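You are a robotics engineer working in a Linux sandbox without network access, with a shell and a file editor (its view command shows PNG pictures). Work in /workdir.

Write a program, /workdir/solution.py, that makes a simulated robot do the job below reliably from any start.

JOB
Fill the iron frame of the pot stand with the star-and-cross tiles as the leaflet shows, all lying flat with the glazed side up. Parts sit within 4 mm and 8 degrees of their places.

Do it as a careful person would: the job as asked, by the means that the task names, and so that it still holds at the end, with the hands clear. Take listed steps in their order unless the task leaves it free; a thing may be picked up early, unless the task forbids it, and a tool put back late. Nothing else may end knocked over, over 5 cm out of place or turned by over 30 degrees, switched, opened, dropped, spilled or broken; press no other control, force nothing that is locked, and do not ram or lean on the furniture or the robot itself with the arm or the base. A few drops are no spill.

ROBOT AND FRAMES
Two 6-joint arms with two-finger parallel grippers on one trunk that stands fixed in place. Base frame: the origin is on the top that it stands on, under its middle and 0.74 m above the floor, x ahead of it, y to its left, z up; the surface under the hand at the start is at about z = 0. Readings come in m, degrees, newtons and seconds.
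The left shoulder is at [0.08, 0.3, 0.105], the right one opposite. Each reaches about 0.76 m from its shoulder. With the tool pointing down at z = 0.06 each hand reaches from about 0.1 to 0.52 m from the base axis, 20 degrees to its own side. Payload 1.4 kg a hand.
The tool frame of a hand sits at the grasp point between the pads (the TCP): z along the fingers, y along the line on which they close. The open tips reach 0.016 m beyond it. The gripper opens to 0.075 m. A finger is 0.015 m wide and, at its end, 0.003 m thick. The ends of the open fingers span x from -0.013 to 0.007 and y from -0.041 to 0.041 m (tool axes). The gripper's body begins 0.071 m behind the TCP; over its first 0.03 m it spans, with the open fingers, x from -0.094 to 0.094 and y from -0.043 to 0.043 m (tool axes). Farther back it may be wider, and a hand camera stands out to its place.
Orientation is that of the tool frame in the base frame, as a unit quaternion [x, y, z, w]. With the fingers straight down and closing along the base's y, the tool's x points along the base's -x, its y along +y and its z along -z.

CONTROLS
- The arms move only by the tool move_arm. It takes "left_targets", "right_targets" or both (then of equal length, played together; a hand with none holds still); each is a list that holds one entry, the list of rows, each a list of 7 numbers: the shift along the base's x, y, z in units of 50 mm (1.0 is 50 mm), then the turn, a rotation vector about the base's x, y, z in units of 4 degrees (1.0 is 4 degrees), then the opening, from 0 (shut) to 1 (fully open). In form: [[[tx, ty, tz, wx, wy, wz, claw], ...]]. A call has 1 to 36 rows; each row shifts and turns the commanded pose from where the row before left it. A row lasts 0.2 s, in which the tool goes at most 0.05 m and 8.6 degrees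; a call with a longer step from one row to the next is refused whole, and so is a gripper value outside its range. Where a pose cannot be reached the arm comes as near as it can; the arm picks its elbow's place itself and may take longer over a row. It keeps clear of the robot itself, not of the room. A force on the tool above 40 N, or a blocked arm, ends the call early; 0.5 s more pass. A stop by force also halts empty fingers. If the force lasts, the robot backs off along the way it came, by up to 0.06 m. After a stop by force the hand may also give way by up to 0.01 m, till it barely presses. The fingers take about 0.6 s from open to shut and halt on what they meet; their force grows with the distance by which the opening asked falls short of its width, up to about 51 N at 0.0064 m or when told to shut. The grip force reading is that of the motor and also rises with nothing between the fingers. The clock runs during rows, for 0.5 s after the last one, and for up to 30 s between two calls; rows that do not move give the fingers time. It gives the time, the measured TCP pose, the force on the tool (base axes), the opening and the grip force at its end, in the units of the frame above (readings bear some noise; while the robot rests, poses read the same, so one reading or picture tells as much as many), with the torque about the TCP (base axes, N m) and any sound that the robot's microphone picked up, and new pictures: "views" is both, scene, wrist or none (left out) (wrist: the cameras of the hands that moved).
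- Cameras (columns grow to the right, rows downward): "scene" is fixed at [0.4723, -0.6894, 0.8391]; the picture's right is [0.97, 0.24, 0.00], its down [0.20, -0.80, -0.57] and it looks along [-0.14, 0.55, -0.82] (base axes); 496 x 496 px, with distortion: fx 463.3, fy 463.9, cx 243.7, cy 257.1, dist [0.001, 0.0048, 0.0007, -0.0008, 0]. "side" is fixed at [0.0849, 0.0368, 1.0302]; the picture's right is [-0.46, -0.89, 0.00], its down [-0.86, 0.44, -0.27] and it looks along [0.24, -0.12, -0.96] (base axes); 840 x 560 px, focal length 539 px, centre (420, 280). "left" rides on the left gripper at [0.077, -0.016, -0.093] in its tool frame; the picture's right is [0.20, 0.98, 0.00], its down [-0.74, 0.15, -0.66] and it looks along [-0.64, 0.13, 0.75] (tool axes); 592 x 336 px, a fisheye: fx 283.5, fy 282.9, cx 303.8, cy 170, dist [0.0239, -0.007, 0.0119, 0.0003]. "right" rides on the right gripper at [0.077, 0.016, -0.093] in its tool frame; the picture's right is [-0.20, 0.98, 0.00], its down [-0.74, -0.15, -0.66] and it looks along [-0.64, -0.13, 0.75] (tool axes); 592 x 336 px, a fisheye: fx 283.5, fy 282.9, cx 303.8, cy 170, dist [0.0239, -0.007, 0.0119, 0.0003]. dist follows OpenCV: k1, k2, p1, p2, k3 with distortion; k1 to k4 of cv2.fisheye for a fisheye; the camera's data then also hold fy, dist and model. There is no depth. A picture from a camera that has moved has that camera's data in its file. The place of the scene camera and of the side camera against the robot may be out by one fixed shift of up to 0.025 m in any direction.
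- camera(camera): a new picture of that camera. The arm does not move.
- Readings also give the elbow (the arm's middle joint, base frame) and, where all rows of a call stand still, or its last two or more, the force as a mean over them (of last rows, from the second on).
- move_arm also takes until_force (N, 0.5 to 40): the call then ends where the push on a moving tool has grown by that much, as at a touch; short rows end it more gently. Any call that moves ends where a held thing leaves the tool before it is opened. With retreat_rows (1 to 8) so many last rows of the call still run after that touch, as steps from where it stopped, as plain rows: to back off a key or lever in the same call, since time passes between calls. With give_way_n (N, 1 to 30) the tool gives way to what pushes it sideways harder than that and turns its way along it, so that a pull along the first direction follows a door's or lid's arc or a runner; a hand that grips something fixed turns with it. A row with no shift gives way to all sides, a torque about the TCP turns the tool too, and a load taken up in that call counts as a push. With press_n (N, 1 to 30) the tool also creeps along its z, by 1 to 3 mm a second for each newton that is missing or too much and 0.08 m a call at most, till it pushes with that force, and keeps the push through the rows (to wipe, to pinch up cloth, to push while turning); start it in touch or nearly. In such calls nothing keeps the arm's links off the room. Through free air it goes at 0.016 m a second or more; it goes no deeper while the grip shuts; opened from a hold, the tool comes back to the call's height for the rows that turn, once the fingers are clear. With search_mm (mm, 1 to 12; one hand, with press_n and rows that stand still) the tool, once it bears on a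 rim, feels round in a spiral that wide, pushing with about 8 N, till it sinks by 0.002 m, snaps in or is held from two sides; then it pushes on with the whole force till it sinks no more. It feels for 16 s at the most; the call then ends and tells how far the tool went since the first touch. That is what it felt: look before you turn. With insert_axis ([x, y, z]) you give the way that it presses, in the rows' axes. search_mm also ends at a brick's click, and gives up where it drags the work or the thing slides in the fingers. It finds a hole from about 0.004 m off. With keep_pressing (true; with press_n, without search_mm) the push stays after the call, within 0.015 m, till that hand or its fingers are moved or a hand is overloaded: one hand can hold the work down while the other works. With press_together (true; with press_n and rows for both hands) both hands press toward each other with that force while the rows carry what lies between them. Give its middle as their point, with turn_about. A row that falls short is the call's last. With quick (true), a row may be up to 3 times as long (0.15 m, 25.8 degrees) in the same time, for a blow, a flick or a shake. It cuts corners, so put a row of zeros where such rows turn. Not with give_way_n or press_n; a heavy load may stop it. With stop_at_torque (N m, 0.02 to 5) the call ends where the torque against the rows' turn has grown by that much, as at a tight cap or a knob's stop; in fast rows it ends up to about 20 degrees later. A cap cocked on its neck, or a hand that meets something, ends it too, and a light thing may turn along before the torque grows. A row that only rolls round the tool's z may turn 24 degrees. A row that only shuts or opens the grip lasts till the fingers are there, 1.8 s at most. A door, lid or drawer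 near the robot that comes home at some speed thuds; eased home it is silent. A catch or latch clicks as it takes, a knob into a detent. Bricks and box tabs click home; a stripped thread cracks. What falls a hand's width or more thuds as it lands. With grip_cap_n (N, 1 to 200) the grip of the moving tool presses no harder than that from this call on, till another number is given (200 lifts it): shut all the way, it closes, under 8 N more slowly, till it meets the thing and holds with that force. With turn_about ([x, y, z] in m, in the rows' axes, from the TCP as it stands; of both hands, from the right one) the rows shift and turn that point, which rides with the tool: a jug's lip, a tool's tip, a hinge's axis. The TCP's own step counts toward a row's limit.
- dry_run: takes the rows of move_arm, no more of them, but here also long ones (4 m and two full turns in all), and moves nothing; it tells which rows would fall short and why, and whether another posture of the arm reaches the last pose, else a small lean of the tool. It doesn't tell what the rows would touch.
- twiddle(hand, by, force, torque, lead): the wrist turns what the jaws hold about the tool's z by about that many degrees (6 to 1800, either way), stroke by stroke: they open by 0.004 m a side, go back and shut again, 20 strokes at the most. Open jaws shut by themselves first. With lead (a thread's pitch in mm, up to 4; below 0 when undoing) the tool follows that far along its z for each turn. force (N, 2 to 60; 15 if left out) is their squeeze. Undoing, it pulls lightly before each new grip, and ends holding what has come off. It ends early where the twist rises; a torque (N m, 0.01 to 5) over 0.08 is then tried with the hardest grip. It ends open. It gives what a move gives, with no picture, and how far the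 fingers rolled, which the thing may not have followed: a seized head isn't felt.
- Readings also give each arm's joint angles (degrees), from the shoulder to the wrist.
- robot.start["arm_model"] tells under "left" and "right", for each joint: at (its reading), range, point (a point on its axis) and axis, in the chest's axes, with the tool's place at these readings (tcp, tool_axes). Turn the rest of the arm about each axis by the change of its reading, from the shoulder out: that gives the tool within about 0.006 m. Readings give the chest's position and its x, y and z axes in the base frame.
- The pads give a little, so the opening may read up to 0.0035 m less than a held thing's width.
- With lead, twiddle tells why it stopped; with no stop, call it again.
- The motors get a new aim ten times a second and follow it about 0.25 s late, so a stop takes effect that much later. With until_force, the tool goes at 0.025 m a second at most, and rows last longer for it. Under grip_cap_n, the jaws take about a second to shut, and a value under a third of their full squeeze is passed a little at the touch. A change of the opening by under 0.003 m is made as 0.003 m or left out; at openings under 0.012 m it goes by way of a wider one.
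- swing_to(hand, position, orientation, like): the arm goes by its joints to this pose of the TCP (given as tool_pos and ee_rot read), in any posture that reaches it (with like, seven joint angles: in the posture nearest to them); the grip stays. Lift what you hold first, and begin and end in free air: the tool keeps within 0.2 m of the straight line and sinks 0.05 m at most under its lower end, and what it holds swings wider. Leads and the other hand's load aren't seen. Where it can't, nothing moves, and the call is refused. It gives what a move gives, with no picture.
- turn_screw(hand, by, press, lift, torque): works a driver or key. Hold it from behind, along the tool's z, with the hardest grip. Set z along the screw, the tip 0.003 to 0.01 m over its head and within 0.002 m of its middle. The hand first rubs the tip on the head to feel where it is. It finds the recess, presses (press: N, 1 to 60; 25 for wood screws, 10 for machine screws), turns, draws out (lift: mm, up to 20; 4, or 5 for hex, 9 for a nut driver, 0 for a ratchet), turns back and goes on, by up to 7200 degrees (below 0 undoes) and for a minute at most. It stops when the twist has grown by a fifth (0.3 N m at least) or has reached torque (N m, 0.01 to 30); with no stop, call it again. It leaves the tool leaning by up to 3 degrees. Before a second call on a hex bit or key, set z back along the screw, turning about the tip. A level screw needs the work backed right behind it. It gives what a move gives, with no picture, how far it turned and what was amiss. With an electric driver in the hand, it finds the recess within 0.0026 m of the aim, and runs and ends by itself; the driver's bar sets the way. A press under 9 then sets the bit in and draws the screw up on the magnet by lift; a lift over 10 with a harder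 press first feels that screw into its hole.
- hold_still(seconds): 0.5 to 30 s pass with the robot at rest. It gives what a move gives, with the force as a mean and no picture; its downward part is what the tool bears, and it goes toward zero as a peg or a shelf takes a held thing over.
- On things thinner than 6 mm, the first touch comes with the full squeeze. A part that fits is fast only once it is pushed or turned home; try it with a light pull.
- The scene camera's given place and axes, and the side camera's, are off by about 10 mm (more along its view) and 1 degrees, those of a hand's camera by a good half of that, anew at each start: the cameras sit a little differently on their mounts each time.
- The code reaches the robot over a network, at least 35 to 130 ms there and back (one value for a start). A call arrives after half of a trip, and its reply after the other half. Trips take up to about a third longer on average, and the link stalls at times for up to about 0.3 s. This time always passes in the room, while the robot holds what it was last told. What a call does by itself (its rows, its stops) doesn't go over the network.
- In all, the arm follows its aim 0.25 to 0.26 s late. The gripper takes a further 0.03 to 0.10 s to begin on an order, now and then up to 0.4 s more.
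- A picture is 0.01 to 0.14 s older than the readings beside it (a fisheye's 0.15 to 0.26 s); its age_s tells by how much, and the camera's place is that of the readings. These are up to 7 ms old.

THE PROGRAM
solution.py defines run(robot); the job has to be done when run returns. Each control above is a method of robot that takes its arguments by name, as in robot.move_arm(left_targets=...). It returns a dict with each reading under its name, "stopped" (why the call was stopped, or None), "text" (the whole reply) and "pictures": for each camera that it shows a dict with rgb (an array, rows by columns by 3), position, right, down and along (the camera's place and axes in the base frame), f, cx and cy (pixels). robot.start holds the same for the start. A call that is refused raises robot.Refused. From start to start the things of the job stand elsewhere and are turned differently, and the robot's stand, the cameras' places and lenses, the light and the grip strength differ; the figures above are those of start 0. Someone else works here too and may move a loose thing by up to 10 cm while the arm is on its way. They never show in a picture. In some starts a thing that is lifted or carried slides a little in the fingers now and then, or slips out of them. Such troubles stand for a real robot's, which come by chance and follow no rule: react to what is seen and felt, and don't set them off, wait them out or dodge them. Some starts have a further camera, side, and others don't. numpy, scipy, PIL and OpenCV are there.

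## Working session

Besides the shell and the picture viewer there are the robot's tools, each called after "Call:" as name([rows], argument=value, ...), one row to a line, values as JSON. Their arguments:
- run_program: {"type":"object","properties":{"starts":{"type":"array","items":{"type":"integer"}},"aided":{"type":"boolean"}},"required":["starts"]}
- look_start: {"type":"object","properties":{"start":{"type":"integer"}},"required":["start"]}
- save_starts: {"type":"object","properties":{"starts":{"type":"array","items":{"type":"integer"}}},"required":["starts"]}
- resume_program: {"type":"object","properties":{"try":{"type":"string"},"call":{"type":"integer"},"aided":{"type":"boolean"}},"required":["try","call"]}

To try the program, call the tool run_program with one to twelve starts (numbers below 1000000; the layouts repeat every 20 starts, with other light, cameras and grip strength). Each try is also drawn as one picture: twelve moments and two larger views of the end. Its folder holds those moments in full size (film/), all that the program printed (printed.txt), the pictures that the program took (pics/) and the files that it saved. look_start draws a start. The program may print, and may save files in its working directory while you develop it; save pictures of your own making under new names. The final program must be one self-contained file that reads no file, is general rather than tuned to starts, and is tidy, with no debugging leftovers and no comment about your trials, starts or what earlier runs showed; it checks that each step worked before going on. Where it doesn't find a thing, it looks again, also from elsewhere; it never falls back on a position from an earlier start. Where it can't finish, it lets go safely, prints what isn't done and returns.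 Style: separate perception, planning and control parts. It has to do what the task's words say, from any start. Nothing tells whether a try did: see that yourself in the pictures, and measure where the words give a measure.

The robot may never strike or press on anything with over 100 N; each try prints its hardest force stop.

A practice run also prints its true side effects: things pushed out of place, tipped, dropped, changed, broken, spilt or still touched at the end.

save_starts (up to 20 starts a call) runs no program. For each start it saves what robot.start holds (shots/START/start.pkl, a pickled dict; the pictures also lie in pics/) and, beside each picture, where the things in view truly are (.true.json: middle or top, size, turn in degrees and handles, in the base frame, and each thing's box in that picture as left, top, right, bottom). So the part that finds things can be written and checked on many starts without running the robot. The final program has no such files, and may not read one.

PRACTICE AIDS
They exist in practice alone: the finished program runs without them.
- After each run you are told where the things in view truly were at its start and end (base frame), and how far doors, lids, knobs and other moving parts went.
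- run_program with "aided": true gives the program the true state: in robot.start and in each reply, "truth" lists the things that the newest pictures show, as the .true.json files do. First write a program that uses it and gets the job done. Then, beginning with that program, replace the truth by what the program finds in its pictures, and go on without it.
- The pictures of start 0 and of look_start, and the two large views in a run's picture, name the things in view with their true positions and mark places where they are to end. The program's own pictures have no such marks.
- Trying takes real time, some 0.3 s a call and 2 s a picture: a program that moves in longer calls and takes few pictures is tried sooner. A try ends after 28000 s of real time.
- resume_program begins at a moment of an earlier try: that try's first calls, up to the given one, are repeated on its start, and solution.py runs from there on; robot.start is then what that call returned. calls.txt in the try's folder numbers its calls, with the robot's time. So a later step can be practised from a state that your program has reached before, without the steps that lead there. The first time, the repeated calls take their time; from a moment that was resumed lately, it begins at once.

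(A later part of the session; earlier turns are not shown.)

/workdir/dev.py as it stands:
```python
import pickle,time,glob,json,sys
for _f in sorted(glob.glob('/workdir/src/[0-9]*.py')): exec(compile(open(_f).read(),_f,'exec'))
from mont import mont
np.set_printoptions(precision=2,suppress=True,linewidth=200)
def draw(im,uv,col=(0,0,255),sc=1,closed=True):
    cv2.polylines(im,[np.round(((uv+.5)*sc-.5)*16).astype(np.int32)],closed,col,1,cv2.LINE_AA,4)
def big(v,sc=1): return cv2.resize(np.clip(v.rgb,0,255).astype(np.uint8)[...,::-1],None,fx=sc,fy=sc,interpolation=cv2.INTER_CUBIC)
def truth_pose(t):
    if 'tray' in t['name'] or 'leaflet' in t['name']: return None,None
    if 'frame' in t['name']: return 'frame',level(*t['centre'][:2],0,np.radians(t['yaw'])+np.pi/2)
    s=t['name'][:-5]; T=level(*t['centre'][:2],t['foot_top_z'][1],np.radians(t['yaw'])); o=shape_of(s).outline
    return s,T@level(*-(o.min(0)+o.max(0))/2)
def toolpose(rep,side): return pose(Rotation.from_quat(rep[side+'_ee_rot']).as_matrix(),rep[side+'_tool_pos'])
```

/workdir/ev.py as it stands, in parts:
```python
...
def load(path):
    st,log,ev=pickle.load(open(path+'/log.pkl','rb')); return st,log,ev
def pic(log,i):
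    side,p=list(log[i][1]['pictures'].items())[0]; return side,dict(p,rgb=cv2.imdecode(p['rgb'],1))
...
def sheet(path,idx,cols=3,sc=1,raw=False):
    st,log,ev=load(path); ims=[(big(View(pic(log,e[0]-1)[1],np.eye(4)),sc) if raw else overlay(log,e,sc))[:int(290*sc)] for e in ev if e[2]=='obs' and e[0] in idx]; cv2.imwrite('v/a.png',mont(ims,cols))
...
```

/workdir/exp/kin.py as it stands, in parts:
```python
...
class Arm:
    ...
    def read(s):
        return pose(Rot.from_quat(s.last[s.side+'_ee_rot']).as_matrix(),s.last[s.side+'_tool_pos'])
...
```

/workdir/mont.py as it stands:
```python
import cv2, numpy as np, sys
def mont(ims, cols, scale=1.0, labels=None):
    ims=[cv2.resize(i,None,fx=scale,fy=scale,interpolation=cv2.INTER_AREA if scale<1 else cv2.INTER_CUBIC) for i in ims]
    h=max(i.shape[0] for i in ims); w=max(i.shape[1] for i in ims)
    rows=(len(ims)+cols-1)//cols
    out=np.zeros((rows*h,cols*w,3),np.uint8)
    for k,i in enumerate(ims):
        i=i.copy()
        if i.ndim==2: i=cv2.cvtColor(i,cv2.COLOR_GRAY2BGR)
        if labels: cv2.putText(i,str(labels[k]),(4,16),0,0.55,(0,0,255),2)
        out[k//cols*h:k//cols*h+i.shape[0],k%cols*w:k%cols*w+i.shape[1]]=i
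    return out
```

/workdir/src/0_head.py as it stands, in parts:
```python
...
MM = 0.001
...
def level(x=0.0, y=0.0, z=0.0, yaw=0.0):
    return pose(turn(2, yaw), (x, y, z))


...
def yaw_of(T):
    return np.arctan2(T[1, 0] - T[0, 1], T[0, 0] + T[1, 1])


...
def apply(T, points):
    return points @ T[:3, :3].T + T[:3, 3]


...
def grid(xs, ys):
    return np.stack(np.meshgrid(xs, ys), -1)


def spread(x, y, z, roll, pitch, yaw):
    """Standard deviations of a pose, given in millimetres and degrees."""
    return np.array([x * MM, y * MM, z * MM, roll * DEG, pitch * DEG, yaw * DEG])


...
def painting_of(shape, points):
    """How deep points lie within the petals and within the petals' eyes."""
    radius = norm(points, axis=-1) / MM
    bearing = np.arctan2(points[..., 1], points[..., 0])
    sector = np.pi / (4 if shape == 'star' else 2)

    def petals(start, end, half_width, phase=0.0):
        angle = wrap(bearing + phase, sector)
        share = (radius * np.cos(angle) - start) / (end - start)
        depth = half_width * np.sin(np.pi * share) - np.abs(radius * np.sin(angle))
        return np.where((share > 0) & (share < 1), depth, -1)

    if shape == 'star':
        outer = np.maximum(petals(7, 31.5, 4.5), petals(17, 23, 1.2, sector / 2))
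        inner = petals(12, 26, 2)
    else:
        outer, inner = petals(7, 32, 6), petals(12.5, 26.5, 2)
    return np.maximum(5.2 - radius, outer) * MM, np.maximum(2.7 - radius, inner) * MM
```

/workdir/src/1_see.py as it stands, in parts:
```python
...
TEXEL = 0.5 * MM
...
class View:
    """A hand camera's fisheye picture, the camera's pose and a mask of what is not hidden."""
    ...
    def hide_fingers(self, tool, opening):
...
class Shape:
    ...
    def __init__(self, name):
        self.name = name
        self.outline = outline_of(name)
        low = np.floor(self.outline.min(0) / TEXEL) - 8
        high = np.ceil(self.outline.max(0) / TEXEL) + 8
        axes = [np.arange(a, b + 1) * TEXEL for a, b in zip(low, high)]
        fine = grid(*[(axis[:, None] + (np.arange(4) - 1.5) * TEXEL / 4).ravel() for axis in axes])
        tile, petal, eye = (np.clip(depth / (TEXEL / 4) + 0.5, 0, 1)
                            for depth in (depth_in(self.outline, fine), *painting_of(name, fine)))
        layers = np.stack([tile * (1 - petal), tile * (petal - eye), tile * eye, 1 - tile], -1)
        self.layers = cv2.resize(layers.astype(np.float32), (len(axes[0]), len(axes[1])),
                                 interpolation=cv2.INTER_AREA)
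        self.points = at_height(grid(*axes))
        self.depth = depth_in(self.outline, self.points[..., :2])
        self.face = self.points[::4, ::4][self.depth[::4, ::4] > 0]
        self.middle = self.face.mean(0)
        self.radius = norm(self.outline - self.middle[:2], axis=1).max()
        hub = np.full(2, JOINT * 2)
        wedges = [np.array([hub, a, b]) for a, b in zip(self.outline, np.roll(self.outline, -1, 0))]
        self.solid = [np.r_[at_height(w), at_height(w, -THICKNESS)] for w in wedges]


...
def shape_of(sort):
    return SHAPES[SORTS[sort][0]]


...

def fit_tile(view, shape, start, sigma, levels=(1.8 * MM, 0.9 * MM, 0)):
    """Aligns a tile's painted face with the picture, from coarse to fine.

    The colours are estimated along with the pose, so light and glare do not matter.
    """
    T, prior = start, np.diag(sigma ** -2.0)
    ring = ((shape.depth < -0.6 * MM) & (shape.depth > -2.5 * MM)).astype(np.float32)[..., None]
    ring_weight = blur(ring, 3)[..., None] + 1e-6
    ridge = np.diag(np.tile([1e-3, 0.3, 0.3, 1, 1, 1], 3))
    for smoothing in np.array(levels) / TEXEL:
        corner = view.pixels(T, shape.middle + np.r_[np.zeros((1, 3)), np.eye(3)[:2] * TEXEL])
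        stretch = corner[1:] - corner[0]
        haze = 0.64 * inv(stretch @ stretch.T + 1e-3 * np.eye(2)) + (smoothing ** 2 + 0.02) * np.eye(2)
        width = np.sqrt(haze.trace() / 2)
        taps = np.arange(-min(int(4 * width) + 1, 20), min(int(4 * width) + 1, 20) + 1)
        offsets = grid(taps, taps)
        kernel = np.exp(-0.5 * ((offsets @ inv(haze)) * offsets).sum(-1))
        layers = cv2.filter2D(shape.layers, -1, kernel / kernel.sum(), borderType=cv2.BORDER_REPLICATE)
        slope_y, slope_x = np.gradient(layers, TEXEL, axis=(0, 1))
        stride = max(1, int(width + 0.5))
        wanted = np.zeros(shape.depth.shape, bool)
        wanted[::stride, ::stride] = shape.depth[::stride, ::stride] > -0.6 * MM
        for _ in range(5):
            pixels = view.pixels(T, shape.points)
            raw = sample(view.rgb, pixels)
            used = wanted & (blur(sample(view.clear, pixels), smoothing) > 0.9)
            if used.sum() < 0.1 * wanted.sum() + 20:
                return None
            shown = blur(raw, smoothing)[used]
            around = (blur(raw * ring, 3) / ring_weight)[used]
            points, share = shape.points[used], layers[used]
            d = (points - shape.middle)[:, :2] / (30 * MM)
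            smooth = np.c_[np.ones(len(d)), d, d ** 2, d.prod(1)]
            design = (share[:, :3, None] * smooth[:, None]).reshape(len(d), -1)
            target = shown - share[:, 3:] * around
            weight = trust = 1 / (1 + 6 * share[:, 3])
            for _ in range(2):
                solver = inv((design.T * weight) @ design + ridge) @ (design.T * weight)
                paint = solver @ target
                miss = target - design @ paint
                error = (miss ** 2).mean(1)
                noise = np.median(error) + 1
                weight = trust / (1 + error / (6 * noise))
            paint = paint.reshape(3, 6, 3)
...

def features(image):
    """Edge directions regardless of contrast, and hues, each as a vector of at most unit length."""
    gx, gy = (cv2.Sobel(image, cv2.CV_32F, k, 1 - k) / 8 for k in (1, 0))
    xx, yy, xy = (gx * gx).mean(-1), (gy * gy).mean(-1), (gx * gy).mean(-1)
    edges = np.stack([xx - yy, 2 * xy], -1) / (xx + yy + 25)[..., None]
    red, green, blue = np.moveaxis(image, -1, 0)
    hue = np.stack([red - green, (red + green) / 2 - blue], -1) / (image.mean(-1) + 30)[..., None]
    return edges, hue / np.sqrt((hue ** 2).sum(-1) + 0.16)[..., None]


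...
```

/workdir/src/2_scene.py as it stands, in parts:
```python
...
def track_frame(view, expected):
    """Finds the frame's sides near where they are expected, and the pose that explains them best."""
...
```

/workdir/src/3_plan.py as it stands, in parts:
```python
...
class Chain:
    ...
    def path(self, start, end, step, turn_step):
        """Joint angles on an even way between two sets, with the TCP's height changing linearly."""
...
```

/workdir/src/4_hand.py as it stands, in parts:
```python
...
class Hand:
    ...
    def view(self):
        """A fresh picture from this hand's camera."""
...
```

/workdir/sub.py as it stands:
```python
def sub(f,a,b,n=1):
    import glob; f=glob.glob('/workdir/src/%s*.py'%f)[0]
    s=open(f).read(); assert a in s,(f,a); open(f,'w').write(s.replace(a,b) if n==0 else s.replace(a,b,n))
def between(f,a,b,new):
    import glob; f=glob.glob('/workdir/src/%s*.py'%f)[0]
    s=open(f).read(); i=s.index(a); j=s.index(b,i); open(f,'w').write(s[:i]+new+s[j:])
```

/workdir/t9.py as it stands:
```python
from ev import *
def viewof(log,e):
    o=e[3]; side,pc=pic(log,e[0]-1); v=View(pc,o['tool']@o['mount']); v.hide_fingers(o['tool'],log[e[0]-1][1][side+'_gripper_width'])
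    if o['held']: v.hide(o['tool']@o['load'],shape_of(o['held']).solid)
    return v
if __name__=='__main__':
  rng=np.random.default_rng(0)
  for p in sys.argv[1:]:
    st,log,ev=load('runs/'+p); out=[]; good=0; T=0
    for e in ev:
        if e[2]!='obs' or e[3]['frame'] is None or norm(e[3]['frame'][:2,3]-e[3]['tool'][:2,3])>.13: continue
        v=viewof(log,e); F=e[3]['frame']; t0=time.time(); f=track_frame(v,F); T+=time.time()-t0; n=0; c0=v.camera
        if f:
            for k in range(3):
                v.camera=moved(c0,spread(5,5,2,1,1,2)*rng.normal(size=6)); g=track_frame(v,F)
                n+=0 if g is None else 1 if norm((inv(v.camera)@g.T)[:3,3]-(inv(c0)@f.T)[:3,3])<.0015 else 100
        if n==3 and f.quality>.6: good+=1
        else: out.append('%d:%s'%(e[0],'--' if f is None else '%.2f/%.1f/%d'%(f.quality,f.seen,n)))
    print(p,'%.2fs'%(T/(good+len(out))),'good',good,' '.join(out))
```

View /workdir/v/a.png

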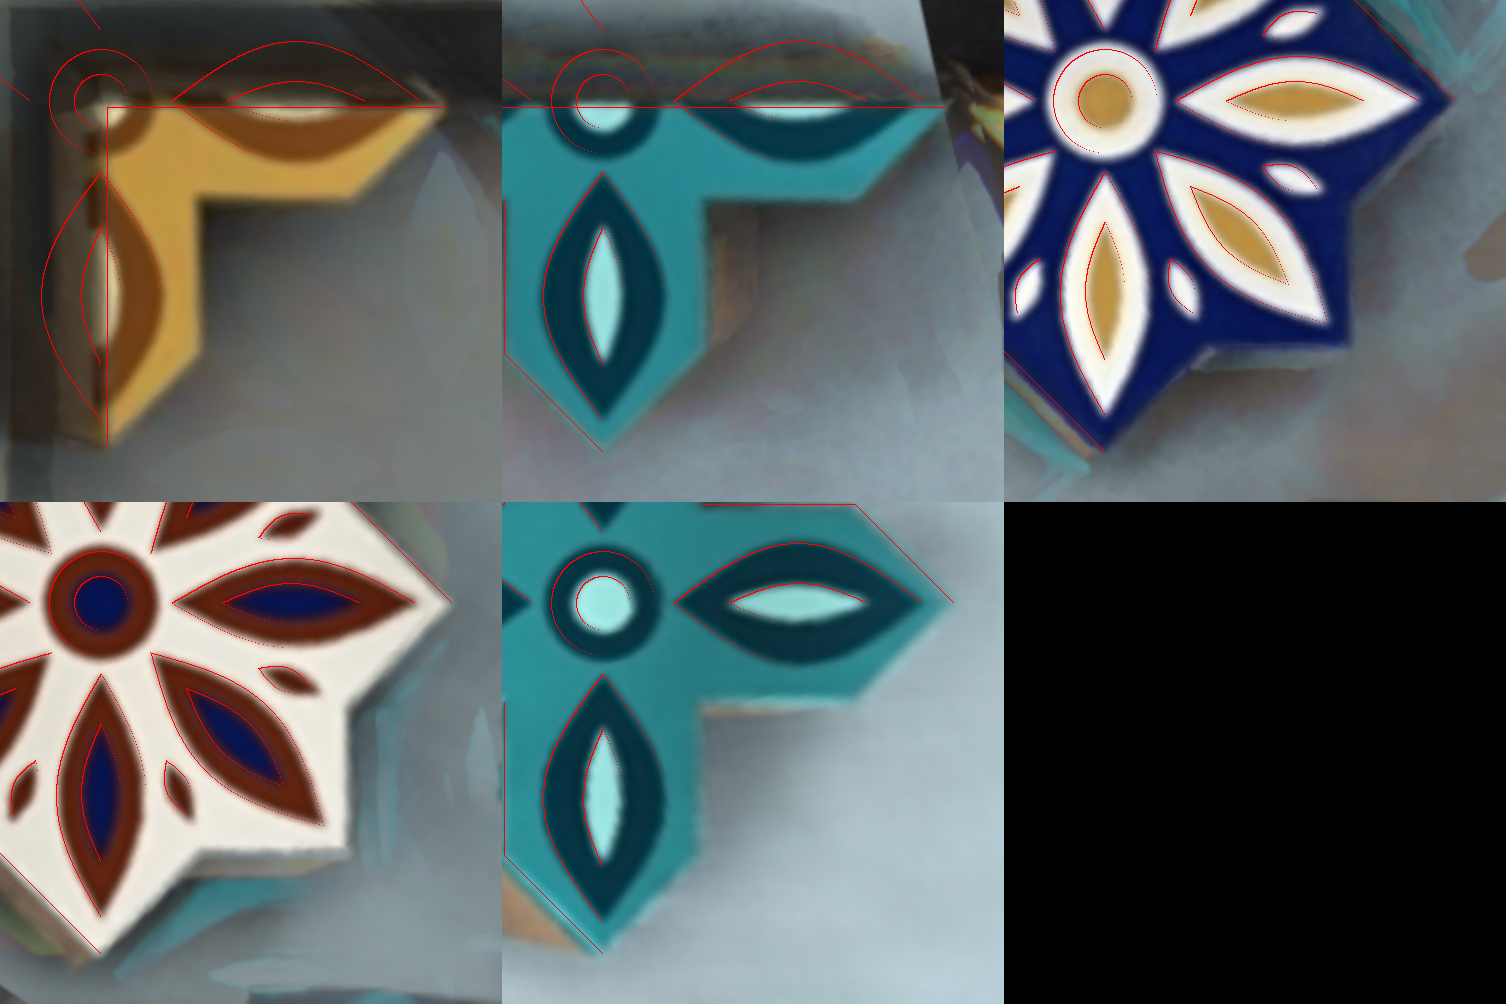

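```bash
cd /workdir && cat > t13.py <<'E'
from t9 import *
import os
def cases():
    out=[]
    for p in ('007_start2','007_start7','007_start14','007_start1'):
        st,log,ev=load('runs/'+p); k=0
        for e in ev:
            if e[2]!='obs' or not any(s[0]=='frame' and s[2]>.9 for s in e[3]['seen']): continue
            k+=1
            if k%3: continue
            o=e[3]; rep=log[e[0]-1][1]; tr=[truth_pose(t) for t in rep['truth']]
            Ft=[T for s,T in tr if s=='frame']
            if not Ft: continue
            side,pc=pic(log,e[0]-1); v=View(pc,o['tool']@o['mount']); v.hide_fingers(o['tool'],rep[side+'_gripper_width']); v2=viewof(log,e)
            f=track_frame(v2,o['frame'])
            if not f or f.seen<.55: continue
            Ft=Ft[0]@level(yaw=round((yaw_of(f.T)-yaw_of(Ft[0]))/(np.pi/2))*np.pi/2)
            M=f.T@inv(Ft)
            for s,T,q,seen,held in o['seen']:
                if s=='frame' or (seen<.9 and not held): continue
                sh=shape_of(s); c=[M@B for a,B in tr if a==s]
                if not c: continue
                B=min(c,key=lambda B:norm(apply(B,sh.middle)-apply(T,sh.middle)))
                if norm(apply(B,sh.middle)-apply(T,sh.middle))>.012 or norm(apply(B,sh.middle)-v.camera[:3,3])>.17: continue
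                out.append((s,held,p,e[0],pc,v.camera,(v if held else v2).clear>.5,T,B))
    return out
if not os.path.exists('v/cases.pkl'): pickle.dump(cases(),open('v/cases.pkl','wb'))
C=pickle.load(open('v/cases.pkl','rb'))
def test(fit,only=None):
    res={}
    for s,held,p,i,pc,cam,clear,T,B in C:
        if only and shape_of(s).name not in only: continue
        v=View(pc,cam); v.clear=clear.astype(np.float32); sh=shape_of(s)
        f=fit(v,sh,T,spread(6,6,8,5,5,5))
        if not f: continue
        d=apply(f.T,sh.middle)-apply(B,sh.middle); r=apply(B,sh.middle)-cam[:3,3]; r/=norm(r); side=np.cross(r,(0,0,1)); side/=norm(side); up=np.cross(side,r)
        tilt=np.cross(B[:3,2],f.T[:3,2]); res.setdefault((sh.name,held),[]).append([d@r*1e3,d@side*1e3,d@up*1e3,tilt@side*57,tilt@np.cross(side,(0,0,1))*57,f.quality])
    for k in sorted(res): a=np.array(res[k]); print('  %-7s%s n%3d'%(k[0],'H' if k[1] else ' ',len(a)),'mean',np.median(a,0),'sd',1.48*np.median(abs(a-np.median(a,0)),0))
if __name__=='__main__': test(fit_tile)
E
time python t13.py
```

```text
  corner   n 39 mean [ 1.15 -0.08 -0.8   1.7  -0.34  0.93] sd [1.57 1.03 0.31 0.96 1.98 0.02]
  corner H n 17 mean [-0.22 -0.35 -1.44 -0.36 -1.69  0.88] sd [2.44 0.4  1.45 2.06 4.71 0.01]
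  edge     n 10 mean [-0.2  -0.36 -0.1  -0.03 -0.11  0.92] sd [0.57 0.62 0.27 0.47 0.31 0.01]
  edge   H n 15 mean [ 0.19  0.54 -1.48  0.08 -0.43  0.88] sd [0.51 0.69 0.62 0.35 0.82 0.02]
  star     n  2 mean [-1.01 -0.24  0.03 -0.01  0.06  0.94] sd [0.52 0.34 0.76 0.17 0.23 0.  ]
real	0m14.180s
user	0m18.883s
sys	0m0.279s
```

```bash
cd /workdir && python - <<'E'
from ev import *
st,log,ev=load('runs/007_start2')
for i in (208,525):
  for t in log[i-0][1].get('truth',[]) or log[i-1][1]['truth']:
    if t['centre'][2]>.018 or 'frame' in t['name']: print(t)
E
sed -i "s/T=level(\*t\['centre'\]\[:2\],t\['foot_top_z'\]\[1\]/T=level(*t['centre'][:2],t['centre'][2]+.008/" dev.py; sed -i 's/if k%3: continue/if k%2: continue/; s/f.seen<.55/f.seen<.45/' t13.py; rm v/cases.pkl; python t13.py
```

```text
{'name': 'iron tile frame', 'centre': [0.396, -0.223, 0.009], 'size': [0.169, 0.169, 0.018], 'yaw': -85.0, 'tilt': 0, 'foot_top_z': [0.0, 0.018]}
{'name': 'teal edge tile', 'centre': [0.4, -0.271, 0.026], 'size': [0.069, 0.035, 0.016], 'yaw': 6.0, 'tilt': 1, 'foot_top_z': [0.018, 0.035]}
{'name': 'pot stand leaflet', 'centre': [0.648, -0.215, 0.133], 'size': [0.42, 0.193, 0.265], 'yaw': -92.0, 'tilt': 0, 'foot_top_z': [0.0, 0.265]}
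{'name': 'iron tile frame', 'centre': [0.396, -0.223, 0.009], 'size': [0.169, 0.169, 0.018], 'yaw': -85.0, 'tilt': 0, 'foot_top_z': [0.0, 0.018]}
{'name': 'blue star tile', 'centre': [0.434, -0.254, 0.025], 'size': [0.07, 0.07, 0.016], 'yaw': -175.0, 'tilt': 1, 'foot_top_z': [0.016, 0.034]}
{'name': 'pot stand leaflet', 'centre': [0.648, -0.215, 0.133], 'size': [0.42, 0.193, 0.265], 'yaw': -92.0, 'tilt': 0, 'foot_top_z': [0.0, 0.265]}
  corner   n 54 mean [ 1.6  -0.05 -0.88  1.79 -1.01  0.93] sd [1.26 1.07 0.21 0.5  1.59 0.01]
  corner H n 28 mean [-0.86 -0.3  -1.16  0.23 -1.83  0.88] sd [3.89 0.46 1.06 1.29 3.48 0.02]
  cross  H n  2 mean [-0.    0.58  1.   -0.64  0.18  0.89] sd [0.2  0.08 0.44 0.02 0.13 0.  ]
  edge     n 19 mean [ 0.53 -0.06  0.26 -0.12  0.22  0.88] sd [1.08 0.77 0.61 0.3  0.66 0.06]
  edge   H n 30 mean [-0.25  0.3  -0.89  0.02  0.04  0.89] sd [0.58 0.76 0.46 0.35 0.56 0.03]
  star     n  7 mean [-1.54 -0.6  -0.05  0.1   0.05  0.94] sd [0.11 0.04 0.02 0.08 0.03 0.  ]
  star   H n 11 mean [-0.81 -1.   -0.31 -0.26 -0.05  0.94] sd [0.36 0.86 0.6  0.39 0.19 0.  ]
```

```bash
cd /workdir && cat > t14.py <<'E'
from t13 import *
import dev,inspect
src=open('src/1_see.py').read(); src=src[src.index('def fit_tile'):src.index('def features')]
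def variant(g,side=0):
    s=src.replace("    ring = ((shape.depth < -0.6 * MM) & (shape.depth > -2.5 * MM)).astype(np.float32)[..., None]\n",'''    sharp, depth = shape.layers, shape.depth
    ray = shape.points - (inv(T) @ view.camera)[:3, 3]
    texels = grid(*map(np.arange, depth.shape[::-1]))
    for drop in np.arange(1, 5) / 4 * %f * MM:
        behind = texels - drop / TEXEL * ray[..., :2] / ray[..., 2:]
        seen = cv2.remap(shape.layers, behind.astype(np.float32), None, cv2.INTER_LINEAR, borderMode=cv2.BORDER_REPLICATE)
        gain = np.maximum(sharp[..., 3:] - seen[..., 3:], 0) / (1.0001 - seen[..., 3:])
        sharp = sharp + gain * (seen - (0, 0, 0, 1))
        depth = np.maximum(depth, cv2.remap(shape.depth, behind.astype(np.float32), None, cv2.INTER_LINEAR, borderMode=cv2.BORDER_REPLICATE))
    sharp = sharp.astype(np.float32)
    band = ((depth - shape.depth > 0.3 * MM) & (shape.depth < 0.3 * MM)) * %f
    ring = ((depth < -0.6 * MM) & (depth > -2.5 * MM)).astype(np.float32)[..., None]
'''%(g,side)).replace('cv2.filter2D(shape.layers','cv2.filter2D(sharp').replace('= shape.depth[::stride, ::stride] >','= depth[::stride, ::stride] >').replace("1 / (1 + 6 * share[:, 3])","1 / (1 + 6 * share[:, 3] + band[used])")
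    ns=dict(vars(dev)); exec(s,ns); return ns['fit_tile']
if __name__=='__main__':
  for g,sd in eval(sys.argv[1]): print(g,sd); test(variant(g,sd),('corner','edge'))
E
python - <<'E'
from sub import *
sub('0','5.2 - radius','5.6 - radius'); sub('0','2.7 - radius','2.9 - radius')
E
export OMP_NUM_THREADS=1; python t14.py "[(0,0),(1.5,0),(2,0)]" > v/o1 & python t14.py "[(2.5,0),(2,5),(1,100)]" > v/o2; wait; cat v/o1 v/o2
```

```text
0 0
  corner   n 54 mean [-0.19 -0.05 -0.85  0.6  -0.61  0.94] sd [0.98 1.21 0.23 0.46 0.84 0.02]
  corner H n 28 mean [-1.22 -0.26 -1.18  0.3  -2.38  0.89] sd [2.9  0.46 0.87 1.64 5.15 0.01]
  edge     n 19 mean [ 0.54 -0.05  0.27 -0.05  0.18  0.91] sd [1.21 0.78 0.61 0.2  0.5  0.06]
  edge   H n 30 mean [-0.28  0.32 -0.9  -0.11  0.11  0.91] sd [0.58 0.85 0.46 0.52 0.64 0.02]
1.5 0
  corner   n 54 mean [ 0.46 -0.07 -0.77  0.35 -0.55  0.92] sd [0.99 1.26 0.24 0.61 0.75 0.02]
  corner H n 28 mean [-2.01 -0.27 -1.1   0.18 -1.37  0.89] sd [1.57 0.49 0.84 1.54 4.35 0.02]
  edge     n 19 mean [ 1.13 -0.06  0.29 -0.15  0.19  0.89] sd [1.48 0.74 0.63 0.26 0.46 0.06]
  edge   H n 30 mean [-0.13  0.32 -0.91  0.32  0.05  0.92] sd [0.48 0.85 0.47 0.55 0.61 0.02]
2 0
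  corner   n 54 mean [ 0.72 -0.06 -0.76  0.25 -0.66  0.9 ] sd [1.04 1.24 0.24 0.61 0.84 0.04]
  corner H n 28 mean [-1.91 -0.26 -1.11 -0.62 -0.92  0.88] sd [1.71 0.47 0.84 1.43 3.57 0.03]
  edge     n 19 mean [ 1.28 -0.05  0.3  -0.19  0.18  0.85] sd [1.53 0.74 0.63 0.34 0.4  0.11]
  edge   H n 30 mean [ 0.03  0.32 -0.9   0.    0.14  0.91] sd [0.48 0.84 0.46 0.52 0.67 0.02]
2.5 0
  corner   n 54 mean [ 0.95 -0.06 -0.75  0.2  -0.67  0.86] sd [1.1  1.23 0.25 0.61 0.82 0.05]
  corner H n 28 mean [-1.91 -0.23 -1.17 -1.35 -0.44  0.86] sd [1.24 0.59 0.86 1.64 2.87 0.04]
  edge     n 19 mean [ 1.37 -0.06  0.31 -0.24  0.2   0.81] sd [1.45 0.76 0.63 0.33 0.5  0.16]
  edge   H n 30 mean [ 0.12  0.32 -0.89 -0.26  0.21  0.9 ] sd [0.5  0.85 0.46 0.51 0.66 0.02]
2 5
  corner   n 54 mean [ 0.57 -0.08 -0.79  0.38 -0.67  0.92] sd [0.98 1.18 0.25 0.55 1.05 0.02]
  corner H n 28 mean [-1.58 -0.26 -1.08  0.14 -1.46  0.9 ] sd [0.86 0.48 0.82 1.54 4.08 0.02]
  edge     n 19 mean [ 1.08 -0.05  0.3  -0.09  0.16  0.91] sd [1.26 0.77 0.62 0.21 0.37 0.05]
  edge   H n 30 mean [-0.05  0.32 -0.9   0.02  0.12  0.92] sd [0.47 0.84 0.46 0.5  0.56 0.02]
1 100
  corner   n 54 mean [ 0.37 -0.08 -0.8   0.54 -0.67  0.94] sd [0.96 1.19 0.25 0.52 0.8  0.01]
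  corner H n 28 mean [-1.17 -0.22 -1.14  0.59 -2.43  0.91] sd [1.18 0.52 0.9  1.62 5.17 0.01]
  edge     n 19 mean [ 0.96 -0.06  0.29 -0.07  0.12  0.91] sd [1.47 0.77 0.61 0.22 0.42 0.05]
  edge   H n 30 mean [-0.12  0.32 -0.9   0.01  0.09  0.92] sd [0.52 0.85 0.46 0.51 0.55 0.02]
```

```bash
cd /workdir && python - <<'E'
from sub import *
sub('1',"""    ridge = np.diag(""","""    # The glaze runs down the tile's sides, which blurs the borders that face the camera.
    eye = (inv(T) @ view.camera)[:3, 3]
    facing = (shape.inward * (shape.points - eye)[..., :2]).sum(-1) > 0.3 * eye[2]
    telling = shape.depth > np.where(facing, 0.3 * MM, -0.6 * MM)
    ridge = np.diag(""")
sub('1',"wanted[::stride, ::stride] = shape.depth[::stride, ::stride] > -0.6 * MM","wanted[::stride, ::stride] = (telling if smoothing == 0 else shape.depth > -0.6 * MM)[::stride, ::stride]")
sub('1',"""        self.face = ""","""        self.inward = np.stack(np.gradient(self.depth, TEXEL)[::-1], -1)
        self.face = """)
E
export OMP_NUM_THREADS=1; python t13.py;  python ev.py 007_start7 85 125 1 | cut -c1-200; python ev.py 007_start14 56 84 | cut -c1-200; python ev.py 007_start14 0 40 | cut -c1-200
```

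```text
  corner   n 54 mean [-0.   -0.05 -0.83  0.6  -0.7   0.94] sd [1.13 1.2  0.24 0.56 0.76 0.01]
  corner H n 28 mean [-0.66 -0.26 -1.21 -0.09 -2.44  0.89] sd [2.95 0.42 0.82 1.95 5.34 0.02]
  cross  H n  2 mean [ 0.12  0.6   1.01 -0.62  0.18  0.91] sd [0.21 0.08 0.45 0.02 0.13 0.  ]
  edge     n 19 mean [ 0.71 -0.05  0.28 -0.05  0.16  0.92] sd [1.28 0.76 0.61 0.17 0.51 0.04]
  edge   H n 30 mean [-0.23  0.32 -0.89 -0.2   0.15  0.92] sd [0.59 0.85 0.46 0.48 0.65 0.02]
  star     n  7 mean [-1.56 -0.61 -0.05  0.1   0.05  0.96] sd [0.13 0.04 0.02 0.08 0.03 0.  ]
  star   H n 11 mean [-0.84 -1.   -0.31 -0.25 -0.06  0.95] sd [0.33 0.86 0.6  0.39 0.18 0.  ]
85    settle False [-3.3  0.3  0.1 -0.1  0.6  0.2]
86   see_held r [ 323.5 -211.2   36.8] err [ 3.7 -0.8 -2.3] frame0.96/0.7 yco*0.87/0.6 load [15.3 -5.3 10. ] w8.4
86 161s == let_go right 
91   see r [ 326.8 -207.6   61.8] err [ 3.3 -0.5 -2.3] frame0.96/0.8 yco0.93/1.0 
91 168s == pick  right yellow corner lean0 cost0.4
93   see r [ 273.2 -564.4   57.7] err [-0.4  0.1 -3.7] yco0.85/1.0 yco0.95/1.0 
96    settle True [ 0.2  0.2  0.8  0.4 -0.2 -0.2]
97   see r [ 276.5 -566.3   42. ] err [-0.7  0.3 -3.8] yco0.82/1.0 yco0.95/1.0 
103    settle True [-0.5  0.4  0.4  0.7  0.1 -0.2]
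104   pick r [ 277.7 -565.4   31.8] err [ 0.  -0.1 -3.8] yco0.86/0.9 yco0.95/1.0 
107   see_held r [ 276.9 -563.9   56.2] err [-1.  -0.1 -3.9] yco0.94/1.0 yco*0.87/0.6 load [17.7 -5.4 12.3] w8.4
107 191s == lay  right yellow corner lean0 cost0.4
110   see_held r [ 493.1 -234.1   72.2] err [ 3.4  0.3 -3.4] frame1.00/0.7 yco*0.87/0.6 load [17.5 -5.2 12.8] w8.4
112    settle True [ 0.4  0.   0.3 -0.1 -0.3 -0.1]
113   see_held r [ 488.7 -227.    55.4] err [ 3.6  0.4 -3.3] frame1.00/0.7 yco*0.85/0.6 load [17.9 -5.2 12.3] w8.4
115    settle True [-0.5 -0.1  0.4 -0.  -0.3  0.2]
116    settle True [-0.1  0.2 -0.2  0.  -0.5  0.2]
118    settle True [-0.  -0.3  0.1  0.1 -0.6 -0.1]
119   see_held r [ 489.7 -226.8   49. ] err [ 3.9  0.4 -3.3] frame1.00/0.7 yco*0.85/0.6 load [18.1 -5.2 11.9] w8.4
121    settle True [-0.1  0.6  1.2  0.1 -0.1 -0. ]
124    settle False [ 1.7  1.  -0.3  0.1 -0.5  0.4]
125   see_held r [ 496.  -230.3   36.7] err [ 3.9  0.4 -3.3] frame1.00/0.7 yco*0.82/0.6 load [19.9 -5.1  9. ] w8.4
125 221s == let_go right 
56   see_held r [ 194.2 -585.9   60.9] err [-2.8  1.   1.7] yco0.92/1.0 yco0.96/1.0 yco*0.87/0.7 load [16.5 -5.1 13.6] w8.5
56 182s == lay  right yellow corner lean0 cost0.0
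58   see_held r [ 293.  -277.6   78.4] err [7.3 0.7 3.7] frame1.00/0.6 yco*0.88/0.7 load [16.8 -5.  13.5] w8.3
60   see_held r [ 297.8 -287.1   55.9] err [7.8 0.6 3.7] frame1.00/0.7 yco*0.88/0.7 load [16.8 -5.  13.5] w8.3
62   see_held r [ 296.4 -289.5   54.2] err [7.9 0.6 3.6] frame1.00/0.7 yco*0.87/0.7 load [17.  -5.  13.3] w8.3
67   see_held r [ 296.4 -288.3   47.2] err [7.3 0.4 3.7] frame1.00/0.7 yco*0.88/0.7 load [17.4 -5.  12.4] w8.3
74   see_held r [ 296.5 -291.2   41.5] err [8.  0.6 3.6] frame1.00/0.7 yco*0.87/0.7 load [17.7 -5.  11.9] w8.3
74 209s == let_go right 
79   see r [ 295.  -288.7   63.8] err [8.  0.6 3.6]  
79 215s == search  
81   search r [ 269.  -282.2  119.4] err [1.4 0.3 3.5] frame0.93/0.7 ted0.95/1.0 ted0.94/1.0 ted0.85/1.0 yco0.85/1.0 
81 217s == pick  right yellow corner lean0 cost0.0
83   see r [ 254.4 -591.6   56.5] err [-1.6  1.4  2. ] yco0.82/1.0 yco0.85/1.0 
0 0s == survey 
4   survey l [349.7 164.7 123.8] err [ 0.7 -0.6  2.1] tcr0.95/1.0 cst0.96/1.0 bst0.95/0.8 
6   survey l [256.4  46.7 121.9] err [-1.  -0.5  2.2] tcr0.95/1.0 cst0.96/1.0 cst0.96/1.0 bst0.95/0.8 
8   survey l [357.2   3.5 124.7] err [-2.  -0.2  2.2] cst0.96/0.9 bst0.94/1.0 
10   survey l [454.5 158.2 126.7] err [-1.1 -0.3  2. ] bst0.92/1.0 
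12   survey l [194.5 138.3 127. ] err [-0.7 -0.2  1.9] tcr0.94/1.0 bst0.95/1.0 bst0.93/1.0 
12 43s == park left
17   survey r [ 303.9 -504.8  128.1] err [3.  0.9 2.3] ted0.96/1.0 yco0.97/1.0 yco0.94/1.0 yco0.95/1.0 yco0.93/1.0 
19   survey r [ 376.5 -343.9  122.2] err [4.3 0.6 3.3] ted0.94/0.9 yco0.94/1.0 yco0.95/1.0 yco0.96/1.0 
21   survey r [ 349.8 -163.8  122.1] err [4.3 0.6 3.3]  
23   survey r [ 453.6 -156.4  118.1] err [-3.  -0.   3.8] bst0.88/0.8 
25   survey r [ 476.6 -359.7  123.8] err [-2.7 -0.1  3.1] yco0.95/1.0 
27   survey r [ 403.6 -542.2  127.1] err [-0.5  0.9  1.9] yco0.92/1.0 yco0.90/1.0 
29   survey r [ 220.3 -432.9  125.8] err [1.1 1.3 3.3] ted0.94/1.0 ted0.93/1.0 yco0.95/1.0 yco0.94/1.0 
31   survey r [ 268.1 -281.   124.3] err [0.9 0.5 3.6] frame0.95/0.7 ted0.95/1.0 ted0.94/1.0 
33   survey r [255.9 -47.6 123.2] err [-0.9 -0.4  4.4] frame1.00/0.5 tcr0.93/0.9 cst0.96/1.0 bst0.93/0.9 
35   survey r [356.1  -4.3 120.1] err [-5.6 -0.2  4.4] tcr0.96/1.0 bst0.95/1.0 bst0.95/0.9 
35 144s == pick  right yellow corner lean0 cost0.0
38   see r [ 201.  -586.3   60.1] err [-3.9  1.2  2.4] yco0.86/1.0 yco0.95/0.9 yco0.95/1.0 
```

```bash
cd /workdir && python ev.py 007_start7 126 152 1 | cut -c1-200; python ev.py 007_start14 pic 17,19,21,23,25,29 3 1
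```

```text
130   see r [ 495.9 -230.9   58.4] err [ 2.9  0.3 -3. ] frame0.95/0.8 yco0.94/1.0 
130 226s == pick  right yellow corner lean16 cost0.6
133   see r [ 409.  -564.7   51.5] err [ 2.   0.1 -3.1] yco0.88/1.0 yco0.92/1.0 
137    settle False [-0.9  1.7 -0.   0.3  0.8  0.2]
138   see r [ 407.7 -569.4   43.4] err [ 3.1  0.1 -3.1] yco0.83/1.0 yco0.94/1.0 
144    settle False [ 0.2 -0.5  2.4  0.3  0.1  0.2]
145   pick r [ 406.9 -567.2   27.3] err [ 1.9  0.  -3.2] yco0.94/1.0 
146    settle True [ 0.5 -0.6  0.6  0.3 -0.3 -0. ]
147   pick r [ 406.6 -567.    29.6] err [ 1.3 -0.  -3.3] yco0.94/1.0 
150   see_held r [ 406.2 -565.8   52.4] err [ 0.4  0.  -3.4] yco0.89/1.0 load [17.3 -4.7  2.9] w8.1
150 258s == lay  right yellow corner lean16 cost0.6
```

View /workdir/v/a.png

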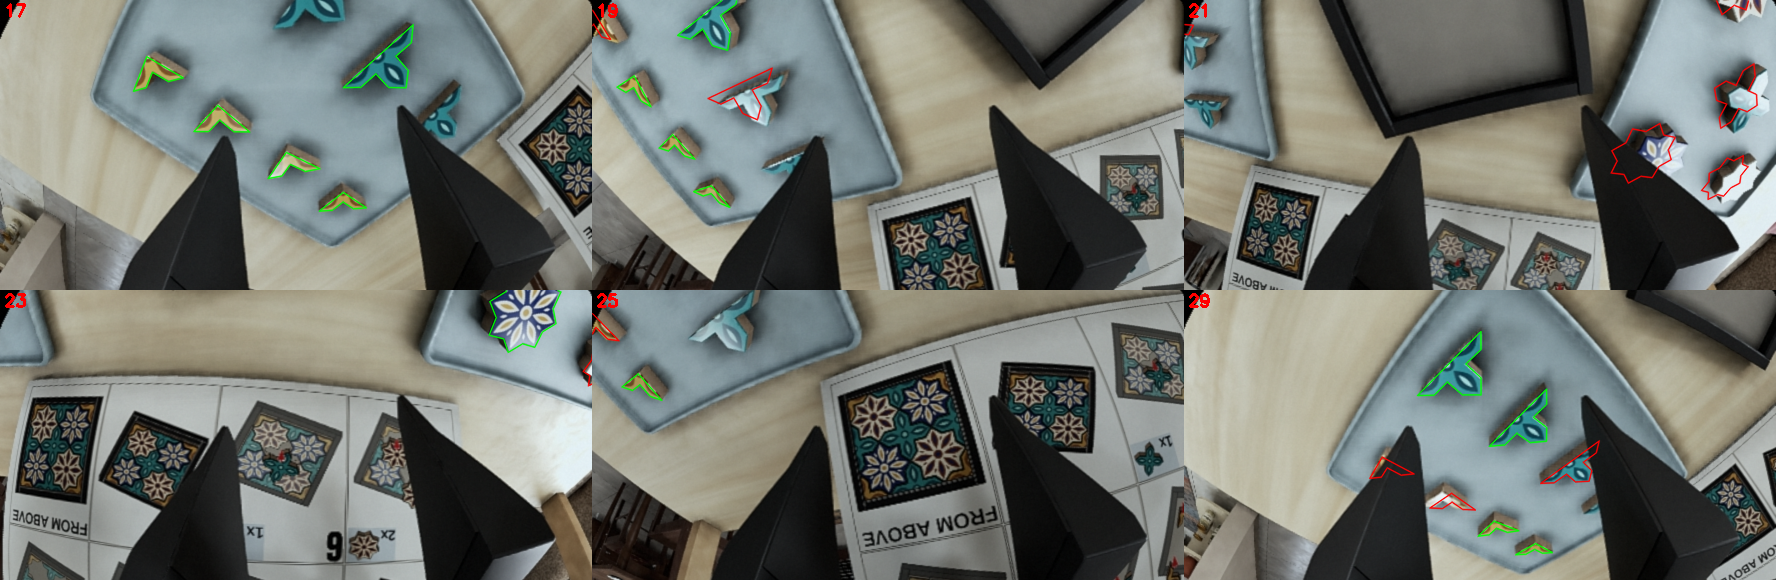

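```bash
cd /workdir && python ev.py 007_start7 35 60 1 | cut -c1-200
```

```text
35   pick r [ 272.1 -563.3   37.7] err [-1.2  0.4 -5.4] yco0.80/1.0 yco0.90/1.0 
39    settle False [ 1.9 -2.5 -6.2 -0.5  0.7 -0.1]
40   pick r [ 272.3 -563.3   37.9] err [-1.   0.3 -5.5] yco0.81/1.0 yco0.91/1.0 
44    settle False [ 1.9 -2.6 -6.4 -0.3  0.6  0.1]
45   pick r [ 272.5 -563.3   37.9] err [-0.9  0.2 -5.6] yco0.81/1.0 yco0.91/1.0 
46 110s == let_go right 
50 115s == pick  right yellow corner lean8 cost0.3
52   see r [ 340.1 -567.6   64.8] err [ 2.5  1.1 -4.2] yco0.84/1.0 yco0.85/1.0 yco0.96/1.0 
55    settle True [-0.1 -0.4 -0.9 -0.3  0.2 -0. ]
56   see r [ 337.7 -567.8   44.2] err [ 3.   1.  -3.3] yco0.88/1.0 yco0.87/1.0 yco0.91/0.9 
```

```bash
cd /workdir && python ev.py 007_start7 22 35 1 | cut -c1-200; python - <<'E'
from ev import *
st,log,ev=load('runs/007_start7')
idx=[e[0] for e in ev if e[2]=='obs' and 22<=e[0]<=35]; print(idx)
sheet('runs/007_start7',idx[-2:],1,2)
for i in range(26,40):
    r=log[i][1]; print(i+1,np.array(r['right_tool_pos'])*1e3,r['right_ft_force'],r['right_gripper_width'])
E
```

```text
25    settle True [-0.9  1.  -0.5  0.1  0.3 -0. ]
26   see r [ 273.7 -568.2   43.2] err [-1.5  0.4 -4.8] yco0.83/1.0 yco0.91/1.0 
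27    settle True [ 0.7  0.5 -0.6 -0.5  0.6  0.1]
28   see r [ 273.2 -565.8   43.4] err [-1.7  0.5 -5.1] yco0.83/1.0 yco0.91/1.0 
34    settle False [ 1.5 -1.8 -5.8 -0.6  0.5  0.2]
35   pick r [ 272.1 -563.3   37.7] err [-1.2  0.4 -5.4] yco0.80/1.0 yco0.90/1.0 
[26, 28, 35]
27 [ 273.2 -565.9   45.1] [-1.9, 2.6, -1.3] 0.0751
28 [ 273.2 -565.8   45.1] [-2.2, 2.7, -0.9] 0.0751
29 [ 273.3 -565.4   45.3] [-2.6, 1.9, -0.5] 0.0255
30 [ 271.1 -563.8   39.2] [1.7, -4.2, 5.9] 0.0255
31 [ 272.1 -563.3   39.1] [-2.1, -1.4, 6.8] 0.0252
32 [ 272.1 -563.3   38.9] [-2.8, 0.3, 8.2] 0.0252
33 [ 272.1 -563.3   38.9] [-2.7, 1.2, 8.6] 0.0252
34 [ 272.1 -563.3   38.9] [-3.2, 0.6, 7.7] 0.0252
35 [ 272.1 -563.3   38.9] [-4.5, 0.7, 9.5] 0.0252
36 [ 272.1 -563.3   38.9] [-1.7, -0.9, 9.4] 0.0252
37 [ 272.1 -563.4   38.9] [-3.6, 2.5, 7.4] 0.0252
38 [ 272.2 -563.4   38.9] [-4.3, 2.1, 9.4] 0.0252
39 [ 272.3 -563.3   38.9] [-3.6, 2.2, 8.5] 0.0252
40 [ 272.3 -563.3   38.9] [-3.5, 1.4, 8.7] 0.0252
```

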